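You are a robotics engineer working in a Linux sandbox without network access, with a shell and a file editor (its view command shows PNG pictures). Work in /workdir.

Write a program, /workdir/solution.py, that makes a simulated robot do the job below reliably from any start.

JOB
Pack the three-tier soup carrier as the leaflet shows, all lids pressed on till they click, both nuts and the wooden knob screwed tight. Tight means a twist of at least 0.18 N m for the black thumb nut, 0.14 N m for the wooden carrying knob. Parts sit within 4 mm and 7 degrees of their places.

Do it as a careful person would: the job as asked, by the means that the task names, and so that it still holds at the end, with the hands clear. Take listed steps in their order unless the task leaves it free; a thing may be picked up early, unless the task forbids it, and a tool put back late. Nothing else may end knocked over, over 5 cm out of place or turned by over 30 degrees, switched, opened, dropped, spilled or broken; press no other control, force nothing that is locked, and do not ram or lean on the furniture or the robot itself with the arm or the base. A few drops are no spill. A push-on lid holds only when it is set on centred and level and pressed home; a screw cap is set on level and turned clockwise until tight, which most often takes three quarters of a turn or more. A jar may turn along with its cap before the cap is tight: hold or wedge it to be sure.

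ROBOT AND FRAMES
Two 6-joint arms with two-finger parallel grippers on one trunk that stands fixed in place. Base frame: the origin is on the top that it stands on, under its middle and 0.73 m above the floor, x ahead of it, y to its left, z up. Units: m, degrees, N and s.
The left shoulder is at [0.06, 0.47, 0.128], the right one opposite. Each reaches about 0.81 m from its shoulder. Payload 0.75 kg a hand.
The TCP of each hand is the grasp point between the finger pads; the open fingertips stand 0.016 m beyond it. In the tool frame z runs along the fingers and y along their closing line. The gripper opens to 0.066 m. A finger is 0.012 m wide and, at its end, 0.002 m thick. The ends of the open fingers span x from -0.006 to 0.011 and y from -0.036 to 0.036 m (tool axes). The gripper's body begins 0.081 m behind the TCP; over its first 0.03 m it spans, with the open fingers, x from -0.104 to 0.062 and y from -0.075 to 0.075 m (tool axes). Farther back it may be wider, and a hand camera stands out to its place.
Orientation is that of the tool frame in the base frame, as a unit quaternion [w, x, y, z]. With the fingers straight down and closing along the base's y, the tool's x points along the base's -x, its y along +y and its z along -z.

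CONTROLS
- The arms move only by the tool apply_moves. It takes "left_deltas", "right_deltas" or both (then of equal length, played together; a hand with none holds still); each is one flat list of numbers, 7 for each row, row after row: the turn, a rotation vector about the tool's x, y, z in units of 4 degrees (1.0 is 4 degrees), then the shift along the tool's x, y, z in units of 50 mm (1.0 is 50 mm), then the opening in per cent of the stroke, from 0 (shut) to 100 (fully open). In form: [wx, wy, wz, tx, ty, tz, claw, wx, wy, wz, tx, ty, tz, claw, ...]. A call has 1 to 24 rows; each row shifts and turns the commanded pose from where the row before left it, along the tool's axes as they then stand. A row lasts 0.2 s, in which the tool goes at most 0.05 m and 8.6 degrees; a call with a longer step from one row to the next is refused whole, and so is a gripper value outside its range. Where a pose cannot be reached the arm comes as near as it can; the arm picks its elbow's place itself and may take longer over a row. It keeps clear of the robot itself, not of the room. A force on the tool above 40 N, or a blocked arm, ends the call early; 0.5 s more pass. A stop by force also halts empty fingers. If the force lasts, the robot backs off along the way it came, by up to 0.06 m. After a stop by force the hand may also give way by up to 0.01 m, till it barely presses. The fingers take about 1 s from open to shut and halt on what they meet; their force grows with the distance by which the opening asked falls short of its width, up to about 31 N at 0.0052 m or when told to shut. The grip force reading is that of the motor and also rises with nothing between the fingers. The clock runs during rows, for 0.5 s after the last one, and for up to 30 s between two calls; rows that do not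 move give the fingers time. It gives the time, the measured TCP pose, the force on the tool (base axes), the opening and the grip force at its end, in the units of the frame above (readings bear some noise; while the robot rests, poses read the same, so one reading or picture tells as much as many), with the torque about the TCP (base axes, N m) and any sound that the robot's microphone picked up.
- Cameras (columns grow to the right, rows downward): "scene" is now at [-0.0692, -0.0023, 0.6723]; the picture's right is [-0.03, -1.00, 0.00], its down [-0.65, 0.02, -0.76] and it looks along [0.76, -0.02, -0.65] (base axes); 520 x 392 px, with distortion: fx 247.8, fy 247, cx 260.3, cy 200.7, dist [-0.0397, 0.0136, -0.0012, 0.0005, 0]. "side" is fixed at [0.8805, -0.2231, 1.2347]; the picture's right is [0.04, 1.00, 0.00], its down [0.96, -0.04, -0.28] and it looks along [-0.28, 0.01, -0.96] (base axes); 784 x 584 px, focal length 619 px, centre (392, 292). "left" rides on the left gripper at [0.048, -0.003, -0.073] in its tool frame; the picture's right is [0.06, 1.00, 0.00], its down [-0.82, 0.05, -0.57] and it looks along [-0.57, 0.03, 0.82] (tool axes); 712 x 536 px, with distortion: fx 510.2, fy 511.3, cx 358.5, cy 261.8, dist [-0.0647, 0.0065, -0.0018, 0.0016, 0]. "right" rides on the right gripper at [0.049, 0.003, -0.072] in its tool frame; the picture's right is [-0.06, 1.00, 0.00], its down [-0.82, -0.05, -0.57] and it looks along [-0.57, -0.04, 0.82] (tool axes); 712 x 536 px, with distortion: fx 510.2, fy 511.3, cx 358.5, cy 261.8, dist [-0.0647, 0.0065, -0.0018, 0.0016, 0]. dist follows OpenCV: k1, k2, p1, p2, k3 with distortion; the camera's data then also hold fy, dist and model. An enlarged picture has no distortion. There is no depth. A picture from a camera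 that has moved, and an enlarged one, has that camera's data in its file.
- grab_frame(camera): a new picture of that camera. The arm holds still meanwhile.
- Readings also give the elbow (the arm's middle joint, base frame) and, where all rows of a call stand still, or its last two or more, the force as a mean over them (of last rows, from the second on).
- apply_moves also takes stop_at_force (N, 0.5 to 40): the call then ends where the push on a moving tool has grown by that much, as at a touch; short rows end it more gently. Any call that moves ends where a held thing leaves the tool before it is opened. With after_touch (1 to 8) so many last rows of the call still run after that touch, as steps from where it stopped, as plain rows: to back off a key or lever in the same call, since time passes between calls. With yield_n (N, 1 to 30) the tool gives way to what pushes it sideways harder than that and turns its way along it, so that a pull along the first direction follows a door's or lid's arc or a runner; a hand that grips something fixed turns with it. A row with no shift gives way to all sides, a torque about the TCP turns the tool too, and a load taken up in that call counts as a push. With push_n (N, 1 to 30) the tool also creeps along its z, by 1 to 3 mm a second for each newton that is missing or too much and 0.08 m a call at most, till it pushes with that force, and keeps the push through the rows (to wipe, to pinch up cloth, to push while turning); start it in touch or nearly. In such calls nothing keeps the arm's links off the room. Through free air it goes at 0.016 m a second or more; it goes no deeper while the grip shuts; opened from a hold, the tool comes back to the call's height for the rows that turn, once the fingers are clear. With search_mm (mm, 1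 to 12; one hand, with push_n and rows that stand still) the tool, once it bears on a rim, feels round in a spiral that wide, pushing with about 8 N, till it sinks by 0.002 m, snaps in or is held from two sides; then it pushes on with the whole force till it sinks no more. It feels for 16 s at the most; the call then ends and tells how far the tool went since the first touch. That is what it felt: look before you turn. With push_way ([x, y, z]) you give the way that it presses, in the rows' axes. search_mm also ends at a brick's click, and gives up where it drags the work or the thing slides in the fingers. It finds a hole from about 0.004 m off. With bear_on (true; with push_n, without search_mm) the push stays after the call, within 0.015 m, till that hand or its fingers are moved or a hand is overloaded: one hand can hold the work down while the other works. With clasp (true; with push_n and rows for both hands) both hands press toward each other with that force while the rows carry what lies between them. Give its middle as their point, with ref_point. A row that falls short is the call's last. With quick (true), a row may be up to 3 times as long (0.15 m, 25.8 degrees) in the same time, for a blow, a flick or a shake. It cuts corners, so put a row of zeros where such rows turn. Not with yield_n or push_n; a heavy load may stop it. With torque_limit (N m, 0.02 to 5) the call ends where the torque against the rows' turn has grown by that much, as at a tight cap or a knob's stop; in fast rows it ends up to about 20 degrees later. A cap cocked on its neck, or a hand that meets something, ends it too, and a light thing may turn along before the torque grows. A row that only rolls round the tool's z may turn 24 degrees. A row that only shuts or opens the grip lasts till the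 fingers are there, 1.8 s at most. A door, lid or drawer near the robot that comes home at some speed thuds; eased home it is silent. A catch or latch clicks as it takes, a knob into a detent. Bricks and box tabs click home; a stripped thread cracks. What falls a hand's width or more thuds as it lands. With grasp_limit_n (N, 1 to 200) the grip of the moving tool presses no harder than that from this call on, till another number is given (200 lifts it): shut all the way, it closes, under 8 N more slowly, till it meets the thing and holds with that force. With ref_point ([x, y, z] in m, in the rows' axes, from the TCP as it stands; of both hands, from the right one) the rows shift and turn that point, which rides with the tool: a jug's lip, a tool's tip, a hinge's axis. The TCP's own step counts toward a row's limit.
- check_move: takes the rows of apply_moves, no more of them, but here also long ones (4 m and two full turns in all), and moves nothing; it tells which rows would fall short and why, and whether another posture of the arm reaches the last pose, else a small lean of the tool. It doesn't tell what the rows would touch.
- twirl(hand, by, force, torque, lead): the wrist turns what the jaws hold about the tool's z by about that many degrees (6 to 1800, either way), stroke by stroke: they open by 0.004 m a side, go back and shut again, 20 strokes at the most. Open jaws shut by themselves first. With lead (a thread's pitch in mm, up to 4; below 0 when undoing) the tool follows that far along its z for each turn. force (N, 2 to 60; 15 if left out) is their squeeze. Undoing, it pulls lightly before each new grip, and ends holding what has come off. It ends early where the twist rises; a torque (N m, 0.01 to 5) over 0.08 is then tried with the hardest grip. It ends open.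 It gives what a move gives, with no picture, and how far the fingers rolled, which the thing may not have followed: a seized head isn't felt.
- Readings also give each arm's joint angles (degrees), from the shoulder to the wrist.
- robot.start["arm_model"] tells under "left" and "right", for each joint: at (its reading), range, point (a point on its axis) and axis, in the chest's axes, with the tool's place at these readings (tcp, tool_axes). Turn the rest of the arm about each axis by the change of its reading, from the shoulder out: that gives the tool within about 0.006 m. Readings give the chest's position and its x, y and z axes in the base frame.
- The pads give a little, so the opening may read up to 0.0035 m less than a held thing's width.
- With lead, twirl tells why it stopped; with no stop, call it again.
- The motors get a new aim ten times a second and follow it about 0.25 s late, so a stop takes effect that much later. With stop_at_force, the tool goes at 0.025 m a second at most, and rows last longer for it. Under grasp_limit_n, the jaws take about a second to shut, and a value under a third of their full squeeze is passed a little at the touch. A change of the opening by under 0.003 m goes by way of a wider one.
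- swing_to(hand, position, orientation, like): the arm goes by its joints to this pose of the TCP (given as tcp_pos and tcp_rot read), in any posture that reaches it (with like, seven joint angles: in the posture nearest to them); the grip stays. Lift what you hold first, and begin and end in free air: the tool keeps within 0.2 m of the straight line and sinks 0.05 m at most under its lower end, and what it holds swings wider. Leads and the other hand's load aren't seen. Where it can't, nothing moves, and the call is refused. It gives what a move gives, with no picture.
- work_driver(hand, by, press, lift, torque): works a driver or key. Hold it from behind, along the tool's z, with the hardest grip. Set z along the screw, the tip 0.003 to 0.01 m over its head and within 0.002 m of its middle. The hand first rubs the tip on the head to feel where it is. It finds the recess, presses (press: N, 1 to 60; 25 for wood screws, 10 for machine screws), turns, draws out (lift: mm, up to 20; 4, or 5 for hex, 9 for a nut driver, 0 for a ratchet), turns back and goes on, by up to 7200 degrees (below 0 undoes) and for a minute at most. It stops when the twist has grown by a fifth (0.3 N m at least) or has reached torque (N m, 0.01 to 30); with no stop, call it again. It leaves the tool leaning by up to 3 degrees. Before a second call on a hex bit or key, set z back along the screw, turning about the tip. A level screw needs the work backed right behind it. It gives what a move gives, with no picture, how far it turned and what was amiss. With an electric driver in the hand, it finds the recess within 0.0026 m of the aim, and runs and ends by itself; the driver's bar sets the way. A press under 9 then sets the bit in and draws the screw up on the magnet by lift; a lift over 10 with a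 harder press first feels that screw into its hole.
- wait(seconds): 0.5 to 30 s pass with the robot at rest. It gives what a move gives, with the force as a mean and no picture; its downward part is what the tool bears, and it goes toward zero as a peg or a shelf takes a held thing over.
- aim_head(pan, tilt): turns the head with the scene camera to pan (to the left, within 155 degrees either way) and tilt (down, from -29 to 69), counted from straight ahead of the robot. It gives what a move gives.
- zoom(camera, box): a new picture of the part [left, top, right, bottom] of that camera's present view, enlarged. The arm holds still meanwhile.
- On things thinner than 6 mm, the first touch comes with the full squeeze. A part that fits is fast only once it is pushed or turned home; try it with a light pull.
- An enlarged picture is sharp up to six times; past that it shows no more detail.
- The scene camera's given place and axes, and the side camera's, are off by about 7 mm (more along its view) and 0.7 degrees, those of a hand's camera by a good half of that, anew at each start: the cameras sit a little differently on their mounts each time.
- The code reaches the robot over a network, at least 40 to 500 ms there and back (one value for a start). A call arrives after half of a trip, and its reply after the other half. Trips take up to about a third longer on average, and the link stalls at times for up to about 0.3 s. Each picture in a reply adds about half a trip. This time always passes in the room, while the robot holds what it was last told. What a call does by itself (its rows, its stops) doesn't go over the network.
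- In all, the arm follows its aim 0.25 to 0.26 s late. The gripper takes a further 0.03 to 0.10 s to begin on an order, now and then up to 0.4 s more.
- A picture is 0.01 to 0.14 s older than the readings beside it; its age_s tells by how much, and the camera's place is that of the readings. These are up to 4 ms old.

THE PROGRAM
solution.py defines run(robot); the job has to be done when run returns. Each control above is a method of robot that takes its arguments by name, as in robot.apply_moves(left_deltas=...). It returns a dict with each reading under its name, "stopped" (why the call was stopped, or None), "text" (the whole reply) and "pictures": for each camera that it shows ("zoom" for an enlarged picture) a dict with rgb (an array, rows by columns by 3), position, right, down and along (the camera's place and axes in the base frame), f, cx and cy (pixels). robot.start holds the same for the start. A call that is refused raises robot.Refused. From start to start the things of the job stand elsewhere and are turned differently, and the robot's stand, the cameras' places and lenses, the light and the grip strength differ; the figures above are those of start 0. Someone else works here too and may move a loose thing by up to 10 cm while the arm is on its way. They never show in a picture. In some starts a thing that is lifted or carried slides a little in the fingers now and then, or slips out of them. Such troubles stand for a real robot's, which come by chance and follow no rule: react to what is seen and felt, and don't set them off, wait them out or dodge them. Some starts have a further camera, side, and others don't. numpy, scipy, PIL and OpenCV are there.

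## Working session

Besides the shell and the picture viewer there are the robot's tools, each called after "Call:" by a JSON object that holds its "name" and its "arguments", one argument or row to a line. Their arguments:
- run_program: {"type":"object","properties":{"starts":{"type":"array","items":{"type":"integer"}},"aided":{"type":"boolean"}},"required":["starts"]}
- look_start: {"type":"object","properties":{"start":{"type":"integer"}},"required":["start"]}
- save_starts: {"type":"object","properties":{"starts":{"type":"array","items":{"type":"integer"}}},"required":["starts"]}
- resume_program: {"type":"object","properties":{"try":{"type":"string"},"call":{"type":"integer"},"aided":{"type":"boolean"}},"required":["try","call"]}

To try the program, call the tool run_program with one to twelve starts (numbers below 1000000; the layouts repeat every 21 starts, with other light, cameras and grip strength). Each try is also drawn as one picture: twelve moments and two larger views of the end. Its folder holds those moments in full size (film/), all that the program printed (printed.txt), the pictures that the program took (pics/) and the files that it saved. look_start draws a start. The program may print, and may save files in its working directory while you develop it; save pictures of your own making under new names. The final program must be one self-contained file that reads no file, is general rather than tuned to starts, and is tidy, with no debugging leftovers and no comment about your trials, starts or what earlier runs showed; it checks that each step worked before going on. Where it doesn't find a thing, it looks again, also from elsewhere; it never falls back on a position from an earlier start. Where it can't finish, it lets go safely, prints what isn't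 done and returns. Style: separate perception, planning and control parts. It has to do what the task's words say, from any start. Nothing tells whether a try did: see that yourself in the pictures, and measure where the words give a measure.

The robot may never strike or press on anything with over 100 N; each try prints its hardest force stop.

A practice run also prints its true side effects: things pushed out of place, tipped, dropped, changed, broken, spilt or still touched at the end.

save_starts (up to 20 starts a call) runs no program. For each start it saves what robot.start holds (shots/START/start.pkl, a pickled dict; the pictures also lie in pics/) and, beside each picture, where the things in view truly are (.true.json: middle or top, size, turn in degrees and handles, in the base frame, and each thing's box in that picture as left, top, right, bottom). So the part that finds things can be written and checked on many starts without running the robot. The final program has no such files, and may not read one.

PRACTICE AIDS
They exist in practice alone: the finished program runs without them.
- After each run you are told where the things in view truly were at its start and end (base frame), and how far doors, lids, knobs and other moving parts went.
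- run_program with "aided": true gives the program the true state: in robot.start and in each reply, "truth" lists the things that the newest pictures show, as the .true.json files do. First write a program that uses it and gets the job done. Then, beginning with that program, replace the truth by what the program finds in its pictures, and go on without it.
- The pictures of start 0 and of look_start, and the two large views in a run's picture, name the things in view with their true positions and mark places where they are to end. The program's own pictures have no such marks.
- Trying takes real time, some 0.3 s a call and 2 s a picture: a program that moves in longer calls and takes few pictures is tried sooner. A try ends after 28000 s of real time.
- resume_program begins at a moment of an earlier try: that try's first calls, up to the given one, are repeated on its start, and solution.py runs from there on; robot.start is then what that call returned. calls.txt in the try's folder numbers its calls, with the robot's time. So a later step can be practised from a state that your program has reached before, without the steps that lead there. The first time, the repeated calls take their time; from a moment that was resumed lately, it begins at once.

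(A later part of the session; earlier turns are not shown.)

```bash
cd /workdir; cat src/k_skills.py src/j_looking.py
```

```text
from j_looking import *

# =============================================================================
# Control: taking, placing, pressing and screwing
# =============================================================================

SQUEEZES = {ROLL: 3, POT: 14, PHIAL: 14}
HOVER, PROBE = 3 * MM, 3.5 * MM
GROPING = ((0, 0), (0, 0), (0, 0), (1, 0), (-1, 0), (0, 0.8), (0, -0.8), (0, 0), (2, 0), (-2, 0))
# A slanted hand creeps forward as it sinks.
CREEP = 0.9 * MM
PRESSING_FORCES = (10, 15, 20, 25, 29, 32)
TIGHTENING_TORQUES = {NUT: 0.27, KNOB: 0.22}
THREAD_TURN = 6.1 * 2 * np.pi
SLANT_DRAG = 0.15


def guide_points(thing):
    """The points of a held thing that have to meet their places, in the tool frame."""
    reach = ROD_X * MM if thing.kind.period and thing.kind is not SPOON else 0
    return apply(thing.relative, [[reach, 0, 0], [-reach, 0, 0]])


def height_over(thing, place):
    return (apply(thing.parent.pose, guide_points(thing))[:, 2] - place.pose[2, 3]).max()


def fits_grip(kind, grip, opening):
    """Tells whether shut fingers stand as they do around such a thing."""
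    least = 0.6 * grip.width if kind is ROLL else max(grip.width - 6 * MM, 0.4 * grip.width)
    return least < opening < grip.width + 4 * MM


class Worker:
    """The skills of the hands. Each one checks its result, and raises Unable where that is not as it should be."""

    def __init__(self, robot):
        self.driver = Driver(robot)
        self.looker = Looker(self.driver)
        self.world, self.filter, self.hands = self.driver.world, self.driver.world.filter, self.driver.hands

    def check(self, hand, thing, spread, all_eyes=False):
        """Looks at a thing that may have moved by spread, and then allows for more; tells whether it was found."""
        for stretch in (1, 4):
            self.filter.loosen(thing, stretch * spread)
            if self.looker.look(thing, hand, all_eyes or stretch > 1):
                return True
        return False

    def check_held(self, hand, spread, all_eyes=False):
        if not fits_grip(hand.held.kind, hand.grip, hand.arm.opening) or not self.check(hand, hand.held, spread, all_eyes):
            raise Unable(f"the {hand.held.name} is not in the hand as it should be")

    def check_standing(self, hand, thing, spread, all_eyes=False):
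        if not self.check(hand, thing, spread, all_eyes):
            self.looker.strays.add(thing)
        if self.looker.strays:
            raise Unable(f"the {next(iter(self.looker.strays)).name} is not where it was")

    def inspect(self, hand, thing, tool, spread, all_eyes=False):
        """Takes the open hand, turned about as the tool pose, to where it sees a thing well, and checks the thing."""
        hand.opening = FULL_OPENING
        self.looker.go_to_any(hand, viewpoints(self.world, hand.arm, thing, tool))
        self.check_standing(hand, thing, spread, all_eyes)

    def reach_for(self, hand, thing, end, opening):
        """Brings the open fingers down around a thing, with a last look on the way."""
        hand.opening, grip = opening, inverse(thing.pose) @ end.tool
        self.driver.travel(hand, shifted(end.tool, end.rise * UP))
        for rise in (min(end.rise, 0.025), 0):
            tool = shifted(end.tool, apply(thing.pose @ grip, PAD) - apply(end.tool, PAD) + rise * UP)
            self.driver.slide(hand, tool)
            self.driver.settle(hand, tool, [PAD], (1.8 if rise and end.cost < 1.2 else 1.1) * MM)
            if rise and thing.kind in SMALL_KINDS:
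                self.check_standing(hand, thing, sigmas(0.3, 0.1, 0.1, 0.1))

    def take(self, move):
        thing, grip, hand = move.thing, move.grip, self.hands[move.arm]
        self.looker.use(hand)
        self.inspect(hand, thing, move.take.tool, sigmas(0.7, 0.1, 0.2, 0.7))
        thing.grips_tried.append(move.way)
        end = plan_end(self.world, hand.arm, thing, likenesses(thing.kind, thing.pose), grip, move.spread)
        if end is NO_END:
            raise Unable(f"there is no room or reach for the hand at the {thing.name}")
        self.reach_for(hand, thing, end, grip.width + move.spread)
        self.driver.set_fingers([hand], 0, SQUEEZES.get(thing.kind, 200))
        if not fits_grip(thing.kind, grip, hand.arm.opening):
            self.driver.set_fingers([hand], grip.width + move.spread)
            raise Unable(f"the fingers missed the {thing.name}")
        self.note_grasp(hand, thing, grip)
        hand.origin = end._replace(tool=hand.arm.pose)
        self.driver.lift(hand, end.tool[2, 3] + end.rise)
        self.check_held(hand, sigmas(1, 1, 2.5, 2.5) * (1 if thing.kind in SMALL_KINDS else 1.4), thing.kind not in SMALL_KINDS)
        return hand

    def note_grasp(self, hand, thing, grip):
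        """From now on the thing rides with the hand, drawn to the middle between the fingers."""
        self.filter.attach(thing, hand.arm)
        thing.relative = nearest_likeness(thing.kind, thing.relative, inverse(grip.tool))
        thing.relative = shifted(thing.relative, apply(thing.relative @ grip.tool, PAD) * [0, -1, 0])
        thing.guise = squashed(ROLL, hand.arm.opening) if thing.kind is ROLL else {SPOON: SPOON_HANDLE}.get(thing.kind)
        hand.held, hand.grip, thing.seated = thing, grip, False
        hand.arm.load = (thing.kind.mass, apply(thing.relative, thing.kind.shape.middle))

    def note_release(self, hand, base):
        self.filter.attach(hand.held, base)
        hand.held.guise = hand.held = hand.grip = hand.arm.load = None

    def hover(self, hand, gate):
        """The tool pose that has the held thing just over a gate."""
        thing, arm = hand.held, hand.arm
        q = posture_for(arm, nearest_likeness(thing.kind, gate.pose, thing.pose) @ inverse(thing.relative))
        tool = arm.tool(arm.lowered(q, -HOVER))
        return shifted(tool, -CREEP * tool[:3, 2] * [1, 1, 0])

    def lower(self, hand, place, level):
        """Lowers the held thing to a level above a place, or until it bears on something."""
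        for _ in range(2):
            if height_over(hand.held, place) > level + 0.7 * MM:
                self.driver.sink(hand, height_over(hand.held, place) - level)

    def pass_gate(self, hand, gate, aside):
        """Lines the held thing up over an edge, or so many plays aside, and lowers it past; tells whether it went."""
        thing, across = hand.held, unit(hand.arm.pose[:3, 1] * [1, 1, 0])
        self.check_held(hand, sigmas(0.3, 0.3, 0.4, 0.4), True)
        tool = shifted(self.hover(hand, gate), gate.play * (aside[0] * np.cross(UP, across) + aside[1] * across))
        self.driver.settle(hand, tool, guide_points(thing), 0.35 * gate.play)
        self.lower(hand, gate, -PROBE)
        self.check_held(hand, sigmas(0.7, 1, 1.5, 1), thing.kind not in SMALL_KINDS)
        if height_over(thing, gate) + thing.kind.foot * tilt_of(inverse(gate.pose) @ thing.pose) < -0.3 * PROBE:
            return True
        self.driver.sink(hand, height_over(thing, gate) - HOVER - MM)
        self.filter.loosen(gate.base, sigmas(0.5, 0.05, 0.1, 0.1))
        return False

    def grope(self, hand, gate):
        """Tries a gate here and there, under the other hand's eye where it is hard to hit."""
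        for attempt, aside in enumerate(GROPING):
            if attempt == 2 or hand.held.kind is SPOON:
                self.looker.watch(hand)
            if self.pass_gate(hand, gate, aside):
                return
        raise Unable(f"the {hand.held.name} does not go in")

    def insert(self, hand, end, seat, drop):
        """Lowers the held thing through the gates of its seat, and lets it go at drop above that."""
        thing = hand.held
        self.driver.travel(hand, shifted(end.tool, end.rise * UP))
        self.check_held(hand, sigmas(0.7, 0.7, 1.2, 1.2), True)
        if any(seat.base.rides_on(stray) for stray in self.looker.strays):
            raise Unable("the carrier is not where it was")
        for gate in seat.gates:
            if gate.pose[2, 3] > seat.pose[2, 3] + drop + MM:
                self.driver.slide(hand, shifted(self.hover(hand, gate), HOVER * UP))
                self.grope(hand, gate)
        tool = shifted(nearest_likeness(thing.kind, seat.pose, thing.pose), drop * UP) @ inverse(thing.relative)
        if hand.arm.pose[2, 3] > tool[2, 3] + 0.035:
            self.driver.slide(hand, shifted(tool, HOVER * UP), 0.35)
        if seat.proud:
            self.lower(hand, seat, drop - 0.5 * MM)
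        else:
            self.driver.settle(hand, tool, guide_points(thing), 0.8 * MM if drop else seat.play, MM, 8 if drop else 2)
        self.let_go(hand, shifted(seat.pose, seat.proud * UP), seat.base)
        if thing.kind is ROLL:
            self.centre(hand, thing, seat)
        self.leave(hand, thing, end)

    def centre(self, hand, roll, seat):
        """Shifts a roll that lies under the open fingers to the middle of its compartment."""
        height = hand.arm.pose[2, 3]
        for tolerance in np.array([1.5, 2, 2.4]) * MM:
            if not self.check(hand, roll, sigmas(1.8, 0.3, 1, 1), True):
                return
            if not tolerance < norm((seat.pose - roll.pose)[:2, 3]) < 0.01 or tilt_of(roll.pose) > 15 * DEG:
                return
            self.driver.set_fingers([hand], 0.03, SQUEEZES[ROLL])
            self.note_grasp(hand, roll, Grip(make_pose(UP * 0.018, (inverse(roll.pose) @ hand.arm.pose)[:3, :3]), 0.035, 0, 0))
            tool = shifted(hand.arm.pose, [*(seat.pose - roll.pose)[:2, 3], height - hand.arm.pose[2, 3]])
            self.driver.settle(hand, tool, guide_points(roll), 0.6 * MM, attempts=5)
            self.let_go(hand, seat.pose, seat.base)

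    def approach(self, thing):
        """Brings a hand to where it can press or turn a part home; returns it with its grip and end."""
        cost, arm, grip, end = best_fastening(self.world, thing.kind, thing.pose)
        if cost == np.inf:
            raise Unable(f"no hand can fasten the {thing.name}")
        hand = self.hands[arm]
        if hand not in self.looker.busy:
            self.looker.use(hand)
            self.inspect(hand, thing, end.tool, sigmas(0.3, 0.3, 0.3, 0.3))
        hand.opening = grip.width + SPREAD_TO_TWIST if grip.width else 4 * MM
        self.driver.travel(hand, shifted(end.tool, end.rise * UP))
        self.driver.slide(hand, end.tool)
        return hand, grip, end

    def withdraw(self, hand, end, seat):
        """Takes the hand off a part that it has fastened, and looks how that sits."""
        self.driver.lift(hand, end.tool[2, 3] + end.rise)
        self.filter.loosen(self.world.of(FRAME)[0], sigmas(0.5, 0.01, 0.01, 0.3))
        self.inspect(hand, seat.part, end.tool, sigmas(1, 1.5, 1.5, 1), True)

    def press(self, seat):
        """Presses a lid with the fingertips, ever harder until it clicks."""
        lid, clicks = seat.part, self.driver.clicks
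        hand, _, end = self.approach(lid)
        self.driver.settle(hand, end.tool, [TIP], 1.2 * MM)
        self.driver.sink(hand, 5 * MM)
        for force in PRESSING_FORCES:
            if self.driver.clicks == clicks:
                self.driver.push(hand, force)
        if self.driver.clicks > clicks:
            lid.relative = make_pose([*lid.relative[:2, 3], seat.relative[2, 3]])
        self.driver.fix_aim(hand)
        self.withdraw(hand, end, seat)

    def wind(self, hand, tool):
        """Raises the open fingers clear of the yoke, and rolls the wrist to where it is in a tool pose."""
        self.driver.rise(hand, tool[2, 3] + 0.012 - hand.arm.pose[2, 3])
        self.driver.roll(hand, posture_for(hand.arm, tool)[5] - hand.arm.q[5], 20 * DEG)

    def stroke(self, hand, thing, grip, tool, span, squeeze, torque, pace):
        """Grips a screwed part anew, turns it over a span of the wrist's roll or up to a torque, and lets go.

        Returns how far the wrist rolled, and whether it was the torque that stopped it.
        """
        start = tool @ make_pose(axes=rot_z(span[0]))
        self.wind(hand, start)
        self.driver.settle(hand, start, [PAD], MM)
        self.driver.set_fingers([hand], 0, squeeze)
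        gripped, before = fits_grip(thing.kind, grip, hand.arm.opening), hand.arm.q[5]
        if gripped:
            self.driver.sink(hand, MM)
            stopped = self.driver.roll(hand, min(span[1] - span[0], (MOST_ROWS - 1) * pace), pace, torque_limit=torque)
        self.driver.set_fingers([hand], grip.width + SPREAD_TO_TWIST)
        if not gripped:
            raise Unable(f"the fingers missed the {thing.name}")
        if stopped:
            self.driver.fix_aim(hand)
        return hand.arm.q[5] - before, "torque" in (stopped or "")

    def screw(self, seat):
        """Runs a nut or the knob down with a light grip and tightens it with a hard one; tells whether it is tight."""
        thing = seat.part
        hand, grip, end = self.approach(thing)
        offset, room = end.tool[:3, 3] - thing.pose[:3, 3], Room(self.world, hand.arm)
        drag = np.sin(tilt_of(end.tool)) * SLANT_DRAG
        turned = stops = 0
        while stops < 3 and turned < 1.6 * THREAD_TURN:
            tool = make_pose(thing.pose[:3, 3] + offset, end.tool[:3, :3])
            span = stroke_range(room, tool, hand.opening, 0.1 if turned < np.pi or stops else 0.25)
            if stops or turned > 1.25 * THREAD_TURN:
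                effort = (200, TIGHTENING_TORQUES[thing.kind] + 2 * drag, (2 if stops else 8) * DEG)
            else:
                effort = (14, 0.1 + drag, 13.5 * DEG)
            rolled, stopped = self.stroke(hand, thing, grip, tool, np.clip(span, -25 * DEG, 25 * DEG) if stops else span, *effort)
            turned, stops = turned + max(rolled, 10 * DEG), (stops + 1) * stopped
            self.filter.loosen(self.world.of(FRAME)[0], sigmas(0.6, 0.01, 0.01, 0.4))
            self.check_standing(hand, thing, sigmas(0.2, 0.7, 0.7, 0.1))
        self.wind(hand, end.tool)
        self.withdraw(hand, end, seat)
        return seat.holds_part()

    def let_go(self, hand, place, base=None):
        """Opens the fingers. The thing is taken to come to rest level with a place."""
        thing = hand.held
        self.driver.set_fingers([hand], hand.grip.width + SPREAD_TO_LEAVE)
        self.note_release(hand, base)
        pose = make_pose([*thing.pose[:2, 3], place[2, 3]], nearest_likeness(thing.kind, place, thing.pose)[:3, :3])
        thing.relative = inverse(base.pose) @ pose if base else pose

    def leave(self, hand, thing, end):
        """Takes the open fingers up from around a thing, and checks how that has come to rest."""
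        self.driver.rise(hand, 0.012)
        self.driver.lift(hand, end.tool[2, 3] + end.rise)
        self.inspect(hand, thing, end.tool, sigmas(1.5, 1, 1.5, 1.5), True)
        self.looker.use(hand)

    def put_down(self, hand, end):
        """Sets the held thing down at a resting place."""
        thing = hand.held
        if thing.kind is SPOON:
            return self.insert(hand, end, spoon_seat(self.world.of(HOLDER)[0], (0, 0, 0)), 4 * MM)
        goal = end.tool @ thing.relative
        self.driver.travel(hand, shifted(end.tool, end.rise * UP))
        self.check(hand, thing, sigmas(1, 1, 1.5, 1.5))
        self.driver.slide(hand, shifted(goal, -0.5 * MM * UP) @ inverse(thing.relative), 0.35)
        slouch = hand.grip.slouch
        self.let_go(hand, shifted(goal @ make_pose(axes=rot_y(-slouch)), -UP * thing.kind.foot * np.sin(slouch)))
        self.leave(hand, thing, end)

    def carry(self, frame, station):
        """Lifts the frame by its rods with both hands, and sets it down at the station."""
        grips = {self.hands[arm]: grip for arm, grip in plan_carry(self.world, frame, station)[1].items()}
        if not grips:
            raise Unable("the hands cannot take the frame")
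        self.looker.busy = set(grips)
        for hand, grip in grips.items():
            self.inspect(hand, frame, frame.pose @ grip.tool, sigmas(0.7, 0.1, 0.05, 0.7))
        for hand, grip in grips.items():
            self.reach_for(hand, frame, End(0, frame.pose @ grip.tool, ROD_RISE), 0.035)
        try:
            self.driver.set_fingers(grips, 0)
            if not all(fits_grip(FRAME, grip, hand.arm.opening) for hand, grip in grips.items()):
                raise Unable("the fingers missed the frame")
            legs = carrying_legs(grips, frame.pose, station)
            for hand in grips:
                hand.arm.load = (FRAME.mass / 2, PAD)
            self.driver.follow(legs, 0.35)
            frame.relative = station
        finally:
            for hand in grips:
                hand.arm.load = None
            self.driver.relax(grips)
            self.driver.set_fingers(grips, 0.04)
        for hand in grips:
            self.driver.lift(hand, hand.arm.pose[2, 3] + ROD_RISE)
        for hand, grip in grips.items():
            self.inspect(hand, frame, frame.pose @ grip.tool, sigmas(2, 0.1, 0.05, 1.5))

    def look_again(self, thing):
        """Looks from other sides at where a thing was believed to be; tells whether it is there after all."""
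        for hand in sorted(self.hands.values(), key=lambda hand: norm(hand.arm.chain.shoulder - thing.middle)):
            self.looker.use(hand)
            hand.opening = FULL_OPENING
            above = make_pose(thing.middle, next(lookouts_on(hand, thing.middle[:2]))[:3, :3])
            if self.looker.go_to_any(hand, viewpoints(self.world, hand.arm, thing, above)):
                return self.check(hand, thing, sigmas(2, 1, 2, 2), True)
        return False

    def free_hands(self):
        """Takes the hands up from whatever they are at, and puts down what they hold."""
        for hand in list(self.looker.busy):
            if thing := hand.held:
                self.driver.set_fingers([hand], 0, SQUEEZES.get(thing.kind, 200))
                if not fits_grip(thing.kind, hand.grip, hand.arm.opening):
                    hand.opening = hand.grip.width + SPREAD_TO_LEAVE
                    self.note_release(hand, None)
                    self.looker.strays.add(thing)
                    thing.lose()
            self.driver.lift(hand, hand.arm.pose[2, 3] + clearing_rise(Room(self.world, hand.arm), hand.load))
        for hand in list(self.looker.busy):
            if hand.held:
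                self.looker.use(hand)
                end = plan_rest(self.world, hand.arm, hand.held, hand.grip)
                self.put_down(hand, end if end.cost < 5 else hand.origin)

    def recover(self):
        """After a mishap: frees the hands, and finds whatever has strayed."""
        self.free_hands()
        while self.looker.strays:
            thing = next(iter(self.looker.strays))
            if thing.found and not self.look_again(thing):
                thing.lose()
            if not thing.found:
                self.looker.find_again(thing)
from i_control import *

# =============================================================================
# Control: looking
# =============================================================================

HEAD_TILT = 48
# The middles and half widths of the parts of the table of which the head takes enlarged pictures.
TILES = (((0.57, 0.33), 0.25), ((0.57, 0), 0.23), ((0.57, -0.33), 0.25), ((0.31, 0.3), 0.26), ((0.31, -0.3), 0.26))
# Where the right hand goes for the survey and where it looks from there; the left one mirrors it.
LOOKOUTS = (((0.32, -0.42), (0.43, -0.46)), ((0.445, -0.436), (0.62, -0.42)), ((0.5, -0.35), (0.42, -0.15)),
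            ((0.43, -0.28), (0.62, -0.18)), ((0.45, -0.2), (0.5, -0.4)), ((0.33, -0.17), (0.6, 0.0)),
            ((0.32, -0.21), (0.4, -0.05)), ((0.29, -0.34), (0.33, -0.28)))
LOOKOUT_HEIGHT = 0.26


def lookout(place, target):
    """The tool pose over a place from which the hand's camera looks at a spot of the table."""
    way = np.subtract(target, place)
    pitch = np.arctan2(norm(way) + 0.048, LOOKOUT_HEIGHT + 0.073) - CAMERA_PITCH
    return make_pose([*place, LOOKOUT_HEIGHT], rot_z(np.arctan2(way[1], way[0])) @ rot_y(np.pi - pitch))


def own_lookout(hand, place, target):
    """The right hand's lookout, or its mirror image for the left."""
    return lookout(*np.multiply([place, target], [1, -np.sign(hand.arm.chain.shoulder[1])]))


def lookouts_on(hand, spot):
    """Yields lookouts on a spot of the table from the hand's side, the steepest first."""
    shoulder = hand.arm.chain.shoulder[:2]
    for back, turn in itertools.product((0.1, 0.18, 0.26), (0, 0.3, -0.3)):
        reach = np.clip(norm(spot - shoulder) - back, 0.25, 0.52)
        yield lookout(shoulder + rot_z(turn)[:2, :2] @ unit(spot - shoulder) * reach, spot)


class Looker:
    """Takes pictures, from wherever they are needed, and hands them to the world."""

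    def __init__(self, driver):
        self.driver, self.world, self.busy, self.strays = driver, driver.world, set(), set()
        driver.call("aim_head", pan=0, tilt=HEAD_TILT)
        self.frames = {camera: self.picture(camera) for camera in self.world.cameras.values()}
        self.head = self.world.cameras["scene"]
        self.head.relative = self.frames[self.head].pose

    def picture(self, camera, box=None):
        reply = self.driver.call("zoom", camera=camera.name, box=box) if box else self.driver.call("grab_frame", camera=camera.name)
        picture, arm = reply["pictures"]["zoom" if box else camera.name], camera.parent
        if arm:
            q = arm.chain.joints(camera.tool_at(read_camera_pose(picture), self.driver.reading[f"{camera.name}_tcp_pos"]))
            self.world.filter.move(arm, arm.q if q is None else q, arm.opening)
        return View(picture, camera, {side: (arm.q, arm.opening) for side, arm in self.world.arms.items()})

    def preview(self, camera):
        """An old picture of the camera, set to where the camera is now."""
        view = self.frames[camera]
        view.postures = {}
        self.world.enter(view)
        return view

    def close_up(self, camera, middle, half_width):
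        view = self.preview(camera)
        half = view.size / 2 * np.clip(half_width * view.f / view.depth(middle) / view.centre[0], 1 / 6, 1)
        centre = np.clip(view.project(middle), half, view.size - half)
        return self.picture(camera, np.r_[centre - half, centre + half].astype(int).tolist() if half[0] < 0.4 * view.size[0] else None)

    def look(self, thing, hand, all_eyes=False):
        """Looks at a thing and those around it, with the hand's camera or all; tells whether it is as believed.

        For a loose thing in its plain view, the hand's camera has the last word.
        """
        own = self.world.cameras[hand.side]
        confirmed, absent = set(), set()
        for camera in [own, *(other for other in self.frames if other is not own)]:
            wanted = all_eyes or thing not in confirmed
            if camera is own or wanted and self.world.shown_share(self.preview(camera), thing) > 0.1:
                view = self.picture(own) if camera is own else self.close_up(camera, thing.middle, 0.13)
                self.world.enter(view)
                near = [other for other in self.world.known() if other.kind not in (BOARD, LEAFLET, RESTS) and (
                    other is thing or norm(other.middle - thing.middle) < 0.2 and self.world.guise(view, other))]
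                fits = self.world.observe(view, near, thing)
                confirmed |= {other for other in near if fits[other].passable}
                absent |= {other for other in near if fits[other].absent and not other.parent}
                if camera is own and thing not in confirmed and not thing.parent and fits[thing].seen > 0.6:
                    break
        self.strays = (self.strays | absent) - confirmed
        return thing in confirmed

    def park(self, hand):
        self.driver.travel(hand, own_lookout(hand, (0.35, -0.41), (0.43, -0.1)))
        self.busy.discard(hand)

    def use(self, hand):
        """Gets the other hand out of this one's way."""
        for other in self.busy - {hand}:
            self.park(other)
        self.busy.add(hand)

    def watch(self, hand):
        """Takes the other hand to where it sees this one's work."""
        for other in set(self.driver.hands.values()) - self.busy:
            self.busy.add(other)
            other.opening = FULL_OPENING
            self.go_to_any(other, watchpoints(self.world, other.arm, hand.held))

    def go_to_any(self, hand, poses):
        """Takes the tool to the first of the poses that it can get to; tells whether there was one."""
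        for pose in poses:
            with contextlib.suppress(Unable):
                self.driver.travel(hand, pose)
                return True
        return False

    def tour(self):
        """Pictures of the whole table by the hands' cameras."""
        views = []
        for hand in (hand for hand in self.driver.hands.values() if not hand.held):
            self.use(hand)
            views += [self.picture(self.world.cameras[hand.side]) for pair in LOOKOUTS
                      if self.go_to_any(hand, [own_lookout(hand, *pair)])]
            self.park(hand)
        return views

    def tiles(self):
        return [self.close_up(self.head, np.array([*middle, 0.02]), half_width) for middle, half_width in TILES]

    def seek(self, thing):
        """Seeks a thing all over the table."""
        self.world.complete(self.tour() + self.tiles())
        if not thing.found:
            raise Unable(f"the {thing.name} is nowhere to be seen")

    def find_again(self, thing):
        """Seeks a lost thing: near where it last was at first, and then everywhere."""
        middle = thing.last_spot
        self.strays.discard(thing)
        views, spots = [], middle[:2] + grid([-1.5] * 2, [1.5] * 2, 1) * SEARCH_CELL
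        for hand in sorted(self.driver.hands.values(), key=lambda hand: norm(hand.arm.chain.shoulder - middle)):
            self.use(hand)
            if self.go_to_any(hand, lookouts_on(hand, middle[:2])):
                views += [self.picture(self.world.cameras[hand.side]), self.close_up(self.head, middle, 0.2)]
                self.world.complete(views, spots)
                if thing.found:
                    return
        self.seek(thing)

    def survey(self):
        """Looks over the whole table with all cameras, and finds the things on it."""
        for hand in self.driver.hands.values():
            self.driver.lift(hand, LOOKOUT_HEIGHT)
            self.park(hand)
        overview, views = self.picture(self.head), self.tiles()
        spots = grid([0.3, -0.5, -MM], [0.7, 0.5, MM], 0.01)
        self.head.table_colour = table_colour([overview, *views], spots)
        self.world.sketch(overview, views)
        views += self.tour()
        for camera in (self.world.cameras[side] for side in SIDES):
            camera.table_colour = table_colour([view for view in views if view.camera is camera], spots)
        with self.world.looking_back():
            self.world.calibrate(views)
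            self.world.review(views)
        self.world.complete(views)
```

```bash
cd /workdir; cat dev/harness.py; cat solution.py; cat sm lr fk
```

```text
"""Dev wrapper: logging to log.txt, overlays in ov/, checkpoints for resume."""
import os;os.environ['OMP_NUM_THREADS']=os.environ['OPENBLAS_NUM_THREADS']='1'
import sys,pickle,time,re,glob,shutil,traceback
if os.path.basename(os.getcwd())!='workdir' and not os.path.exists('src'): shutil.copytree('/workdir/src','src',ignore=shutil.ignore_patterns('__pycache__'))
sys.path.insert(0,os.path.abspath('src'));sys.dont_write_bytecode=True
from l_job import *
import c_parts,l_job,k_skills,h_grips,j_looking
cv2.setNumThreads(1);np.set_printoptions(precision=1,suppress=True,linewidth=200,floatmode='fixed')
class S: n=0;clock=0;log=None;robot=None;job=None;last=None;cams={}
UN=np.repeat([MM,DEG],3)
def f1(v): return '['+' '.join('%.1f'%x for x in np.ravel(v))+']'
def log(*a):
    if S.log is None: S.log=open('log.txt','w',buffering=1)
    print(S.n,'%.0fs'%S.clock,*[f1(x) if isinstance(x,np.ndarray) else x for x in a],file=S.log)
class Spy:
    def __init__(s,r): s.r=r;s.start=r.start;s.Refused=r.Refused
    def __getattr__(s,name):
        def f(**a):
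            S.n+=1
            try: r=getattr(s.r,name)(**a)
            except s.Refused as e: log('REFUSED',name,e);raise
            S.last=r
            if 'clock' in r:
                S.clock=r['clock']
                ex=[x for x in r['text'].split('\n') if not re.match(r'(clock|left_|right_|chest|head pan|left joints allow|right joints allow|stops so far)',x) and 'mean' not in x]
                if ex: log('TEXT',name,ex)
            return r
        return f
class P(pickle.Pickler):
    def persistent_id(s,o):
        if isinstance(o,Kind): return next((k for k,v in vars(c_parts).items() if v is o),'sq%f'%(2*o.shape.high[1]))
        if isinstance(o,Spy): return 'robot'
        if isinstance(o,(Patch,Shape)): return 'none'
class U(pickle.Unpickler):
    def persistent_load(s,k): return S.robot if k=='robot' else None if k=='none' else squashed(ROLL,float(k[2:])) if k[:2]=='sq' else getattr(c_parts,k)
def mark(job,name):
    S.unables=0
    if 'clock' not in S.last: job.worker.driver.call('wait',seconds=.5)
    os.makedirs('ck',exist_ok=True);P(open(f'ck/{S.n}_{S.clock:.1f}_{name}.pkl','wb')).dump(job);log('MARK',name,'cpu',round(time.process_time()))
    if name=='surveyed': P(open('world.pkl','wb')).dump(job.world);log('missing',[t.name for t in job.world.things if not t.found])
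def wrapm(cls,name,before=None,after=None):
    o=getattr(cls,name)
    def f(*a,**k):
        c=before and before(*a,**k)
        r=o(*a,**k)
        if after: after(c,r,*a,**k)
        return r
    setattr(cls,name,f)
def overlay(W,v,fits):
    im=v.rgb[...,::-1].copy();p=Patch.__new__(Patch);p.view,p.pose,p.rgb,p.f,p.centre=v,v.pose,v.rgb,v.f,v.centre
    for t,f in fits.items():
        px=p.outline(f.kind.shape,t.pose if f.good else getattr(f,'pose',t.pose),f.things[v],4)[1]
        for x,y in np.rint(px).astype(int): im[y,x]=(0,255,0) if f.good else (0,0,255)
    os.makedirs('ov',exist_ok=True);cv2.imwrite(f'ov/{S.n}.jpg',im,[cv2.IMWRITE_JPEG_QUALITY,92,cv2.IMWRITE_JPEG_SAMPLING_FACTOR,cv2.IMWRITE_JPEG_SAMPLING_FACTOR_444])
def obs(c,fits,W,v,things,sought=None):
    if getattr(S,'target',None) not in fits: return
    f=fits[S.target];bad=[f'{t.name} q{g.quality:.2f} v{g.seen:.2f} s{g.surprise:.0f}' for t,g in fits.items() if t is not S.target and not g.good and g.seen>.3]
    log('    see',v.camera.name,S.target.name,'ok' if f.good else 'faint' if f.passable else 'BAD',f'q{f.quality:.2f} v{f.seen:.2f} s{f.surprise:.1f}',f.change/UN,f'+{sum(g.good for g in fits.values())-f.good}',*bad);overlay(W,v,fits)
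wrapm(World,'observe',None,obs)
wrapm(Looker,'look',lambda s,t,*a,**k:setattr(S,'target',t),lambda *a,**k:setattr(S,'target',None))
wrapm(Driver,'settle',lambda s,h,tool,pts,*a,**k:(S.n,(apply(h.arm.pose,pts)-apply(tool,pts)).mean(0)/MM),lambda c,r,s,h,tool,pts,*a,**k:log('    settle',S.n-c[0],c[1],'->',(apply(h.arm.pose,pts)-apply(tool,pts)).mean(0)/MM) if S.n>c[0] else 0)
wrapm(Driver,'sink',lambda s,h,d:apply(h.arm.pose,PAD),lambda c,r,s,h,d:log('    sink %.1f'%(d/MM),(apply(h.arm.pose,PAD)-c)/MM,'F',np.array(s.reading[h.side+'_ft_force'])))
wrapm(Driver,'set_fingers',None,lambda c,r,s,hs,o,*a,**k:o or log('    fingers',np.array([h.arm.opening/MM for h in hs])))
def gdesc(g): return 'pitch %.0f at %s'%(np.arctan2(-g.tool[2,0],-g.tool[2,2])/DEG,f1(g.tool[:3,3]/MM))
wrapm(Worker,'take',lambda s,m:log('MOVE',m.thing.name,s.hands[m.arm].side,gdesc(m.grip),'cost %.1f/%.1f'%(m.take.cost,m.cost),m.thing.pose[:3,3]/MM,'tilt %.0f'%(tilt_of(m.thing.pose)/DEG),'->',m.goal[:3,3]/MM,'SEAT' if m.last else 'rest'))
wrapm(Worker,'pass_gate',None,lambda c,r,s,h,g,*a:log('  gate',r,difference(h.held.pose,nearest_likeness(h.held.kind,g.pose,h.held.pose))/UN))
wrapm(Driver,'relax',lambda s,hs:[log('    force',np.array(s.reading[h.side+'_ft_force']),'z %.1f'%(h.arm.pose[2,3]/MM)) for h in hs])
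wrapm(Driver,'push',None,lambda c,r,s,h,f:log('    push',f,apply(h.arm.pose,TIP)/MM,'F',np.array(s.reading[h.side+'_ft_force'])))
wrapm(Worker,'approach',None,lambda c,r,s,t:log('FASTEN',t.name,r[0].side,gdesc(r[1]),'cost %.1f'%r[2].cost,t.pose[:3,3]/MM))
wrapm(Worker,'stroke',None,lambda c,r,s,h,t,g,tool,span,*e:log('  stroke',np.array(span)/DEG,e[0],'%.2f'%e[1],'-> %.0f'%(r[0]/DEG),r[1],t.relative[:3,3]/MM,s.world.of(FRAME)[0].pose[:2,3]/MM))
wrapm(Job,'fill',None,lambda c,r,j,s,k:s.part.found and s.part.parent is s.base and log('SEAT',s.kind.name,r,difference(s.part.pose,nearest_likeness(s.kind,s.pose,s.part.pose))/UN))
wrapm(Worker,'let_go',lambda s,h,place,base=None:log('    letgo',(h.held.pose-place)[:3,3]/MM,'tilt %.0f'%(tilt_of(h.held.pose)/DEG)))
wrapm(Looker,'find_again',lambda s,t:log('FIND',t.name,t.last_spot/MM),lambda c,r,s,t:log('FOUND',t.name,t.pose[:3,3]/MM,'tilt %.0f'%(tilt_of(t.pose)/DEG)))
k_skills.print=l_job.print=log
def rec_(c,r,s,aims,**k):
    with open('servo.pkl','ab') as f:
        for h in aims: pickle.dump(dict(n=S.n,t0=c[1],t=S.clock,side=h.side,q0=c[0][h][0],aim0=c[0][h][1],aims=np.array(aims[h]),q=h.arm.q,tau=h.arm.chain.weight_torques(h.arm.q,h.arm.load),who=[x.name for x in traceback.extract_stack()[-6:-1]],opt=k,ft=np.r_[s.reading[h.side+'_ft_force'],s.reading[h.side+'_ft_torque']]),f)
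oi=Unable.__init__
def ui(s,*a):
    oi(s,*a)
    if any(f.name=='go_to_any' for f in traceback.extract_stack()): return
    log('UNABLE',*a,[f.name for f in traceback.extract_stack()[-5:-1]]);S.unables=getattr(S,'unables',0)+1
    if S.unables>getattr(S,'most',99): raise KeyError('too many')
Unable.__init__=ui
Job.mark=mark
def load(robot):
    S.robot=Spy(robot);S.last=robot.start;S.clock=robot.start['clock']
    for f in sorted(glob.glob('/workdir/runs/*/ck/*.pkl'),key=lambda f:(round(abs(float(os.path.basename(f).split('_')[1])-S.clock),1),-os.path.getmtime(f)))[:6]:
        job=U(open(f,'rb')).load();r=job.worker.driver.reading
        if max(norm(np.subtract(r[h+'_tcp_pos'],robot.start[h+'_tcp_pos'])) for h in SIDES)<.003:
            S.n=int(os.path.basename(f).split('_')[0]);S.job=job;[vars(c).setdefault('sums',.01*np.eye(6,7)) for c in job.world.cameras.values()];log('resumed',f);return job
    raise Exception('no checkpoint')
def main(robot,resume=None):
    S.most=1 if robot.start['clock']>1 else 5
    try:
        if robot.start['clock']>1: job=load(robot);(resume or Job.go_on)(job)
        else: S.robot=Spy(robot);S.job=Job(S.robot);S.job.run()
    except Exception: log(traceback.format_exc()[-900:]);print(traceback.format_exc()[-100:])
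import sys;sys.path.insert(0,'/workdir/dev')
from harness import *
def run(robot):
    main(robot)
#!/bin/bash
# sm run starts...: summary
r=$1;shift
for s in "$@"; do echo "== $s"; grep -E "SEAT [a-z]|UNABLE|stopped|heard" /workdir/runs/${r}_start$s/log.txt | sed -E "s/ [0-9]+s / /; s/\['[a-z_]+', .*//; s/; the commanded.*//; s/TEXT [a-z_]+ //" | cut -c1-100 | awk '{k=$0; sub(/^[0-9]+ /,"",k); if(k!=p)print; p=k}' | head -${N:-9}; done
#!/bin/bash
# lr run start from to
awk -v a=$3 -v b=$4 '$1>=a && $1<=b' /workdir/runs/$1_start$2/log.txt | grep -v MARK | sed -E "s/ [0-9]+s +/ /; s/; the commanded.*//" | cut -c1-${W:-140}
#!/bin/bash
# fk starts...: noisy dry runs on two cores
cd /workdir; echo "$@" | tr ' ' '\n' | xargs -P2 -n1 ./py dev/fake.py > /tmp/fk.txt 2>&1; cut -c1-230 /tmp/fk.txt | head -${N:-36}
```

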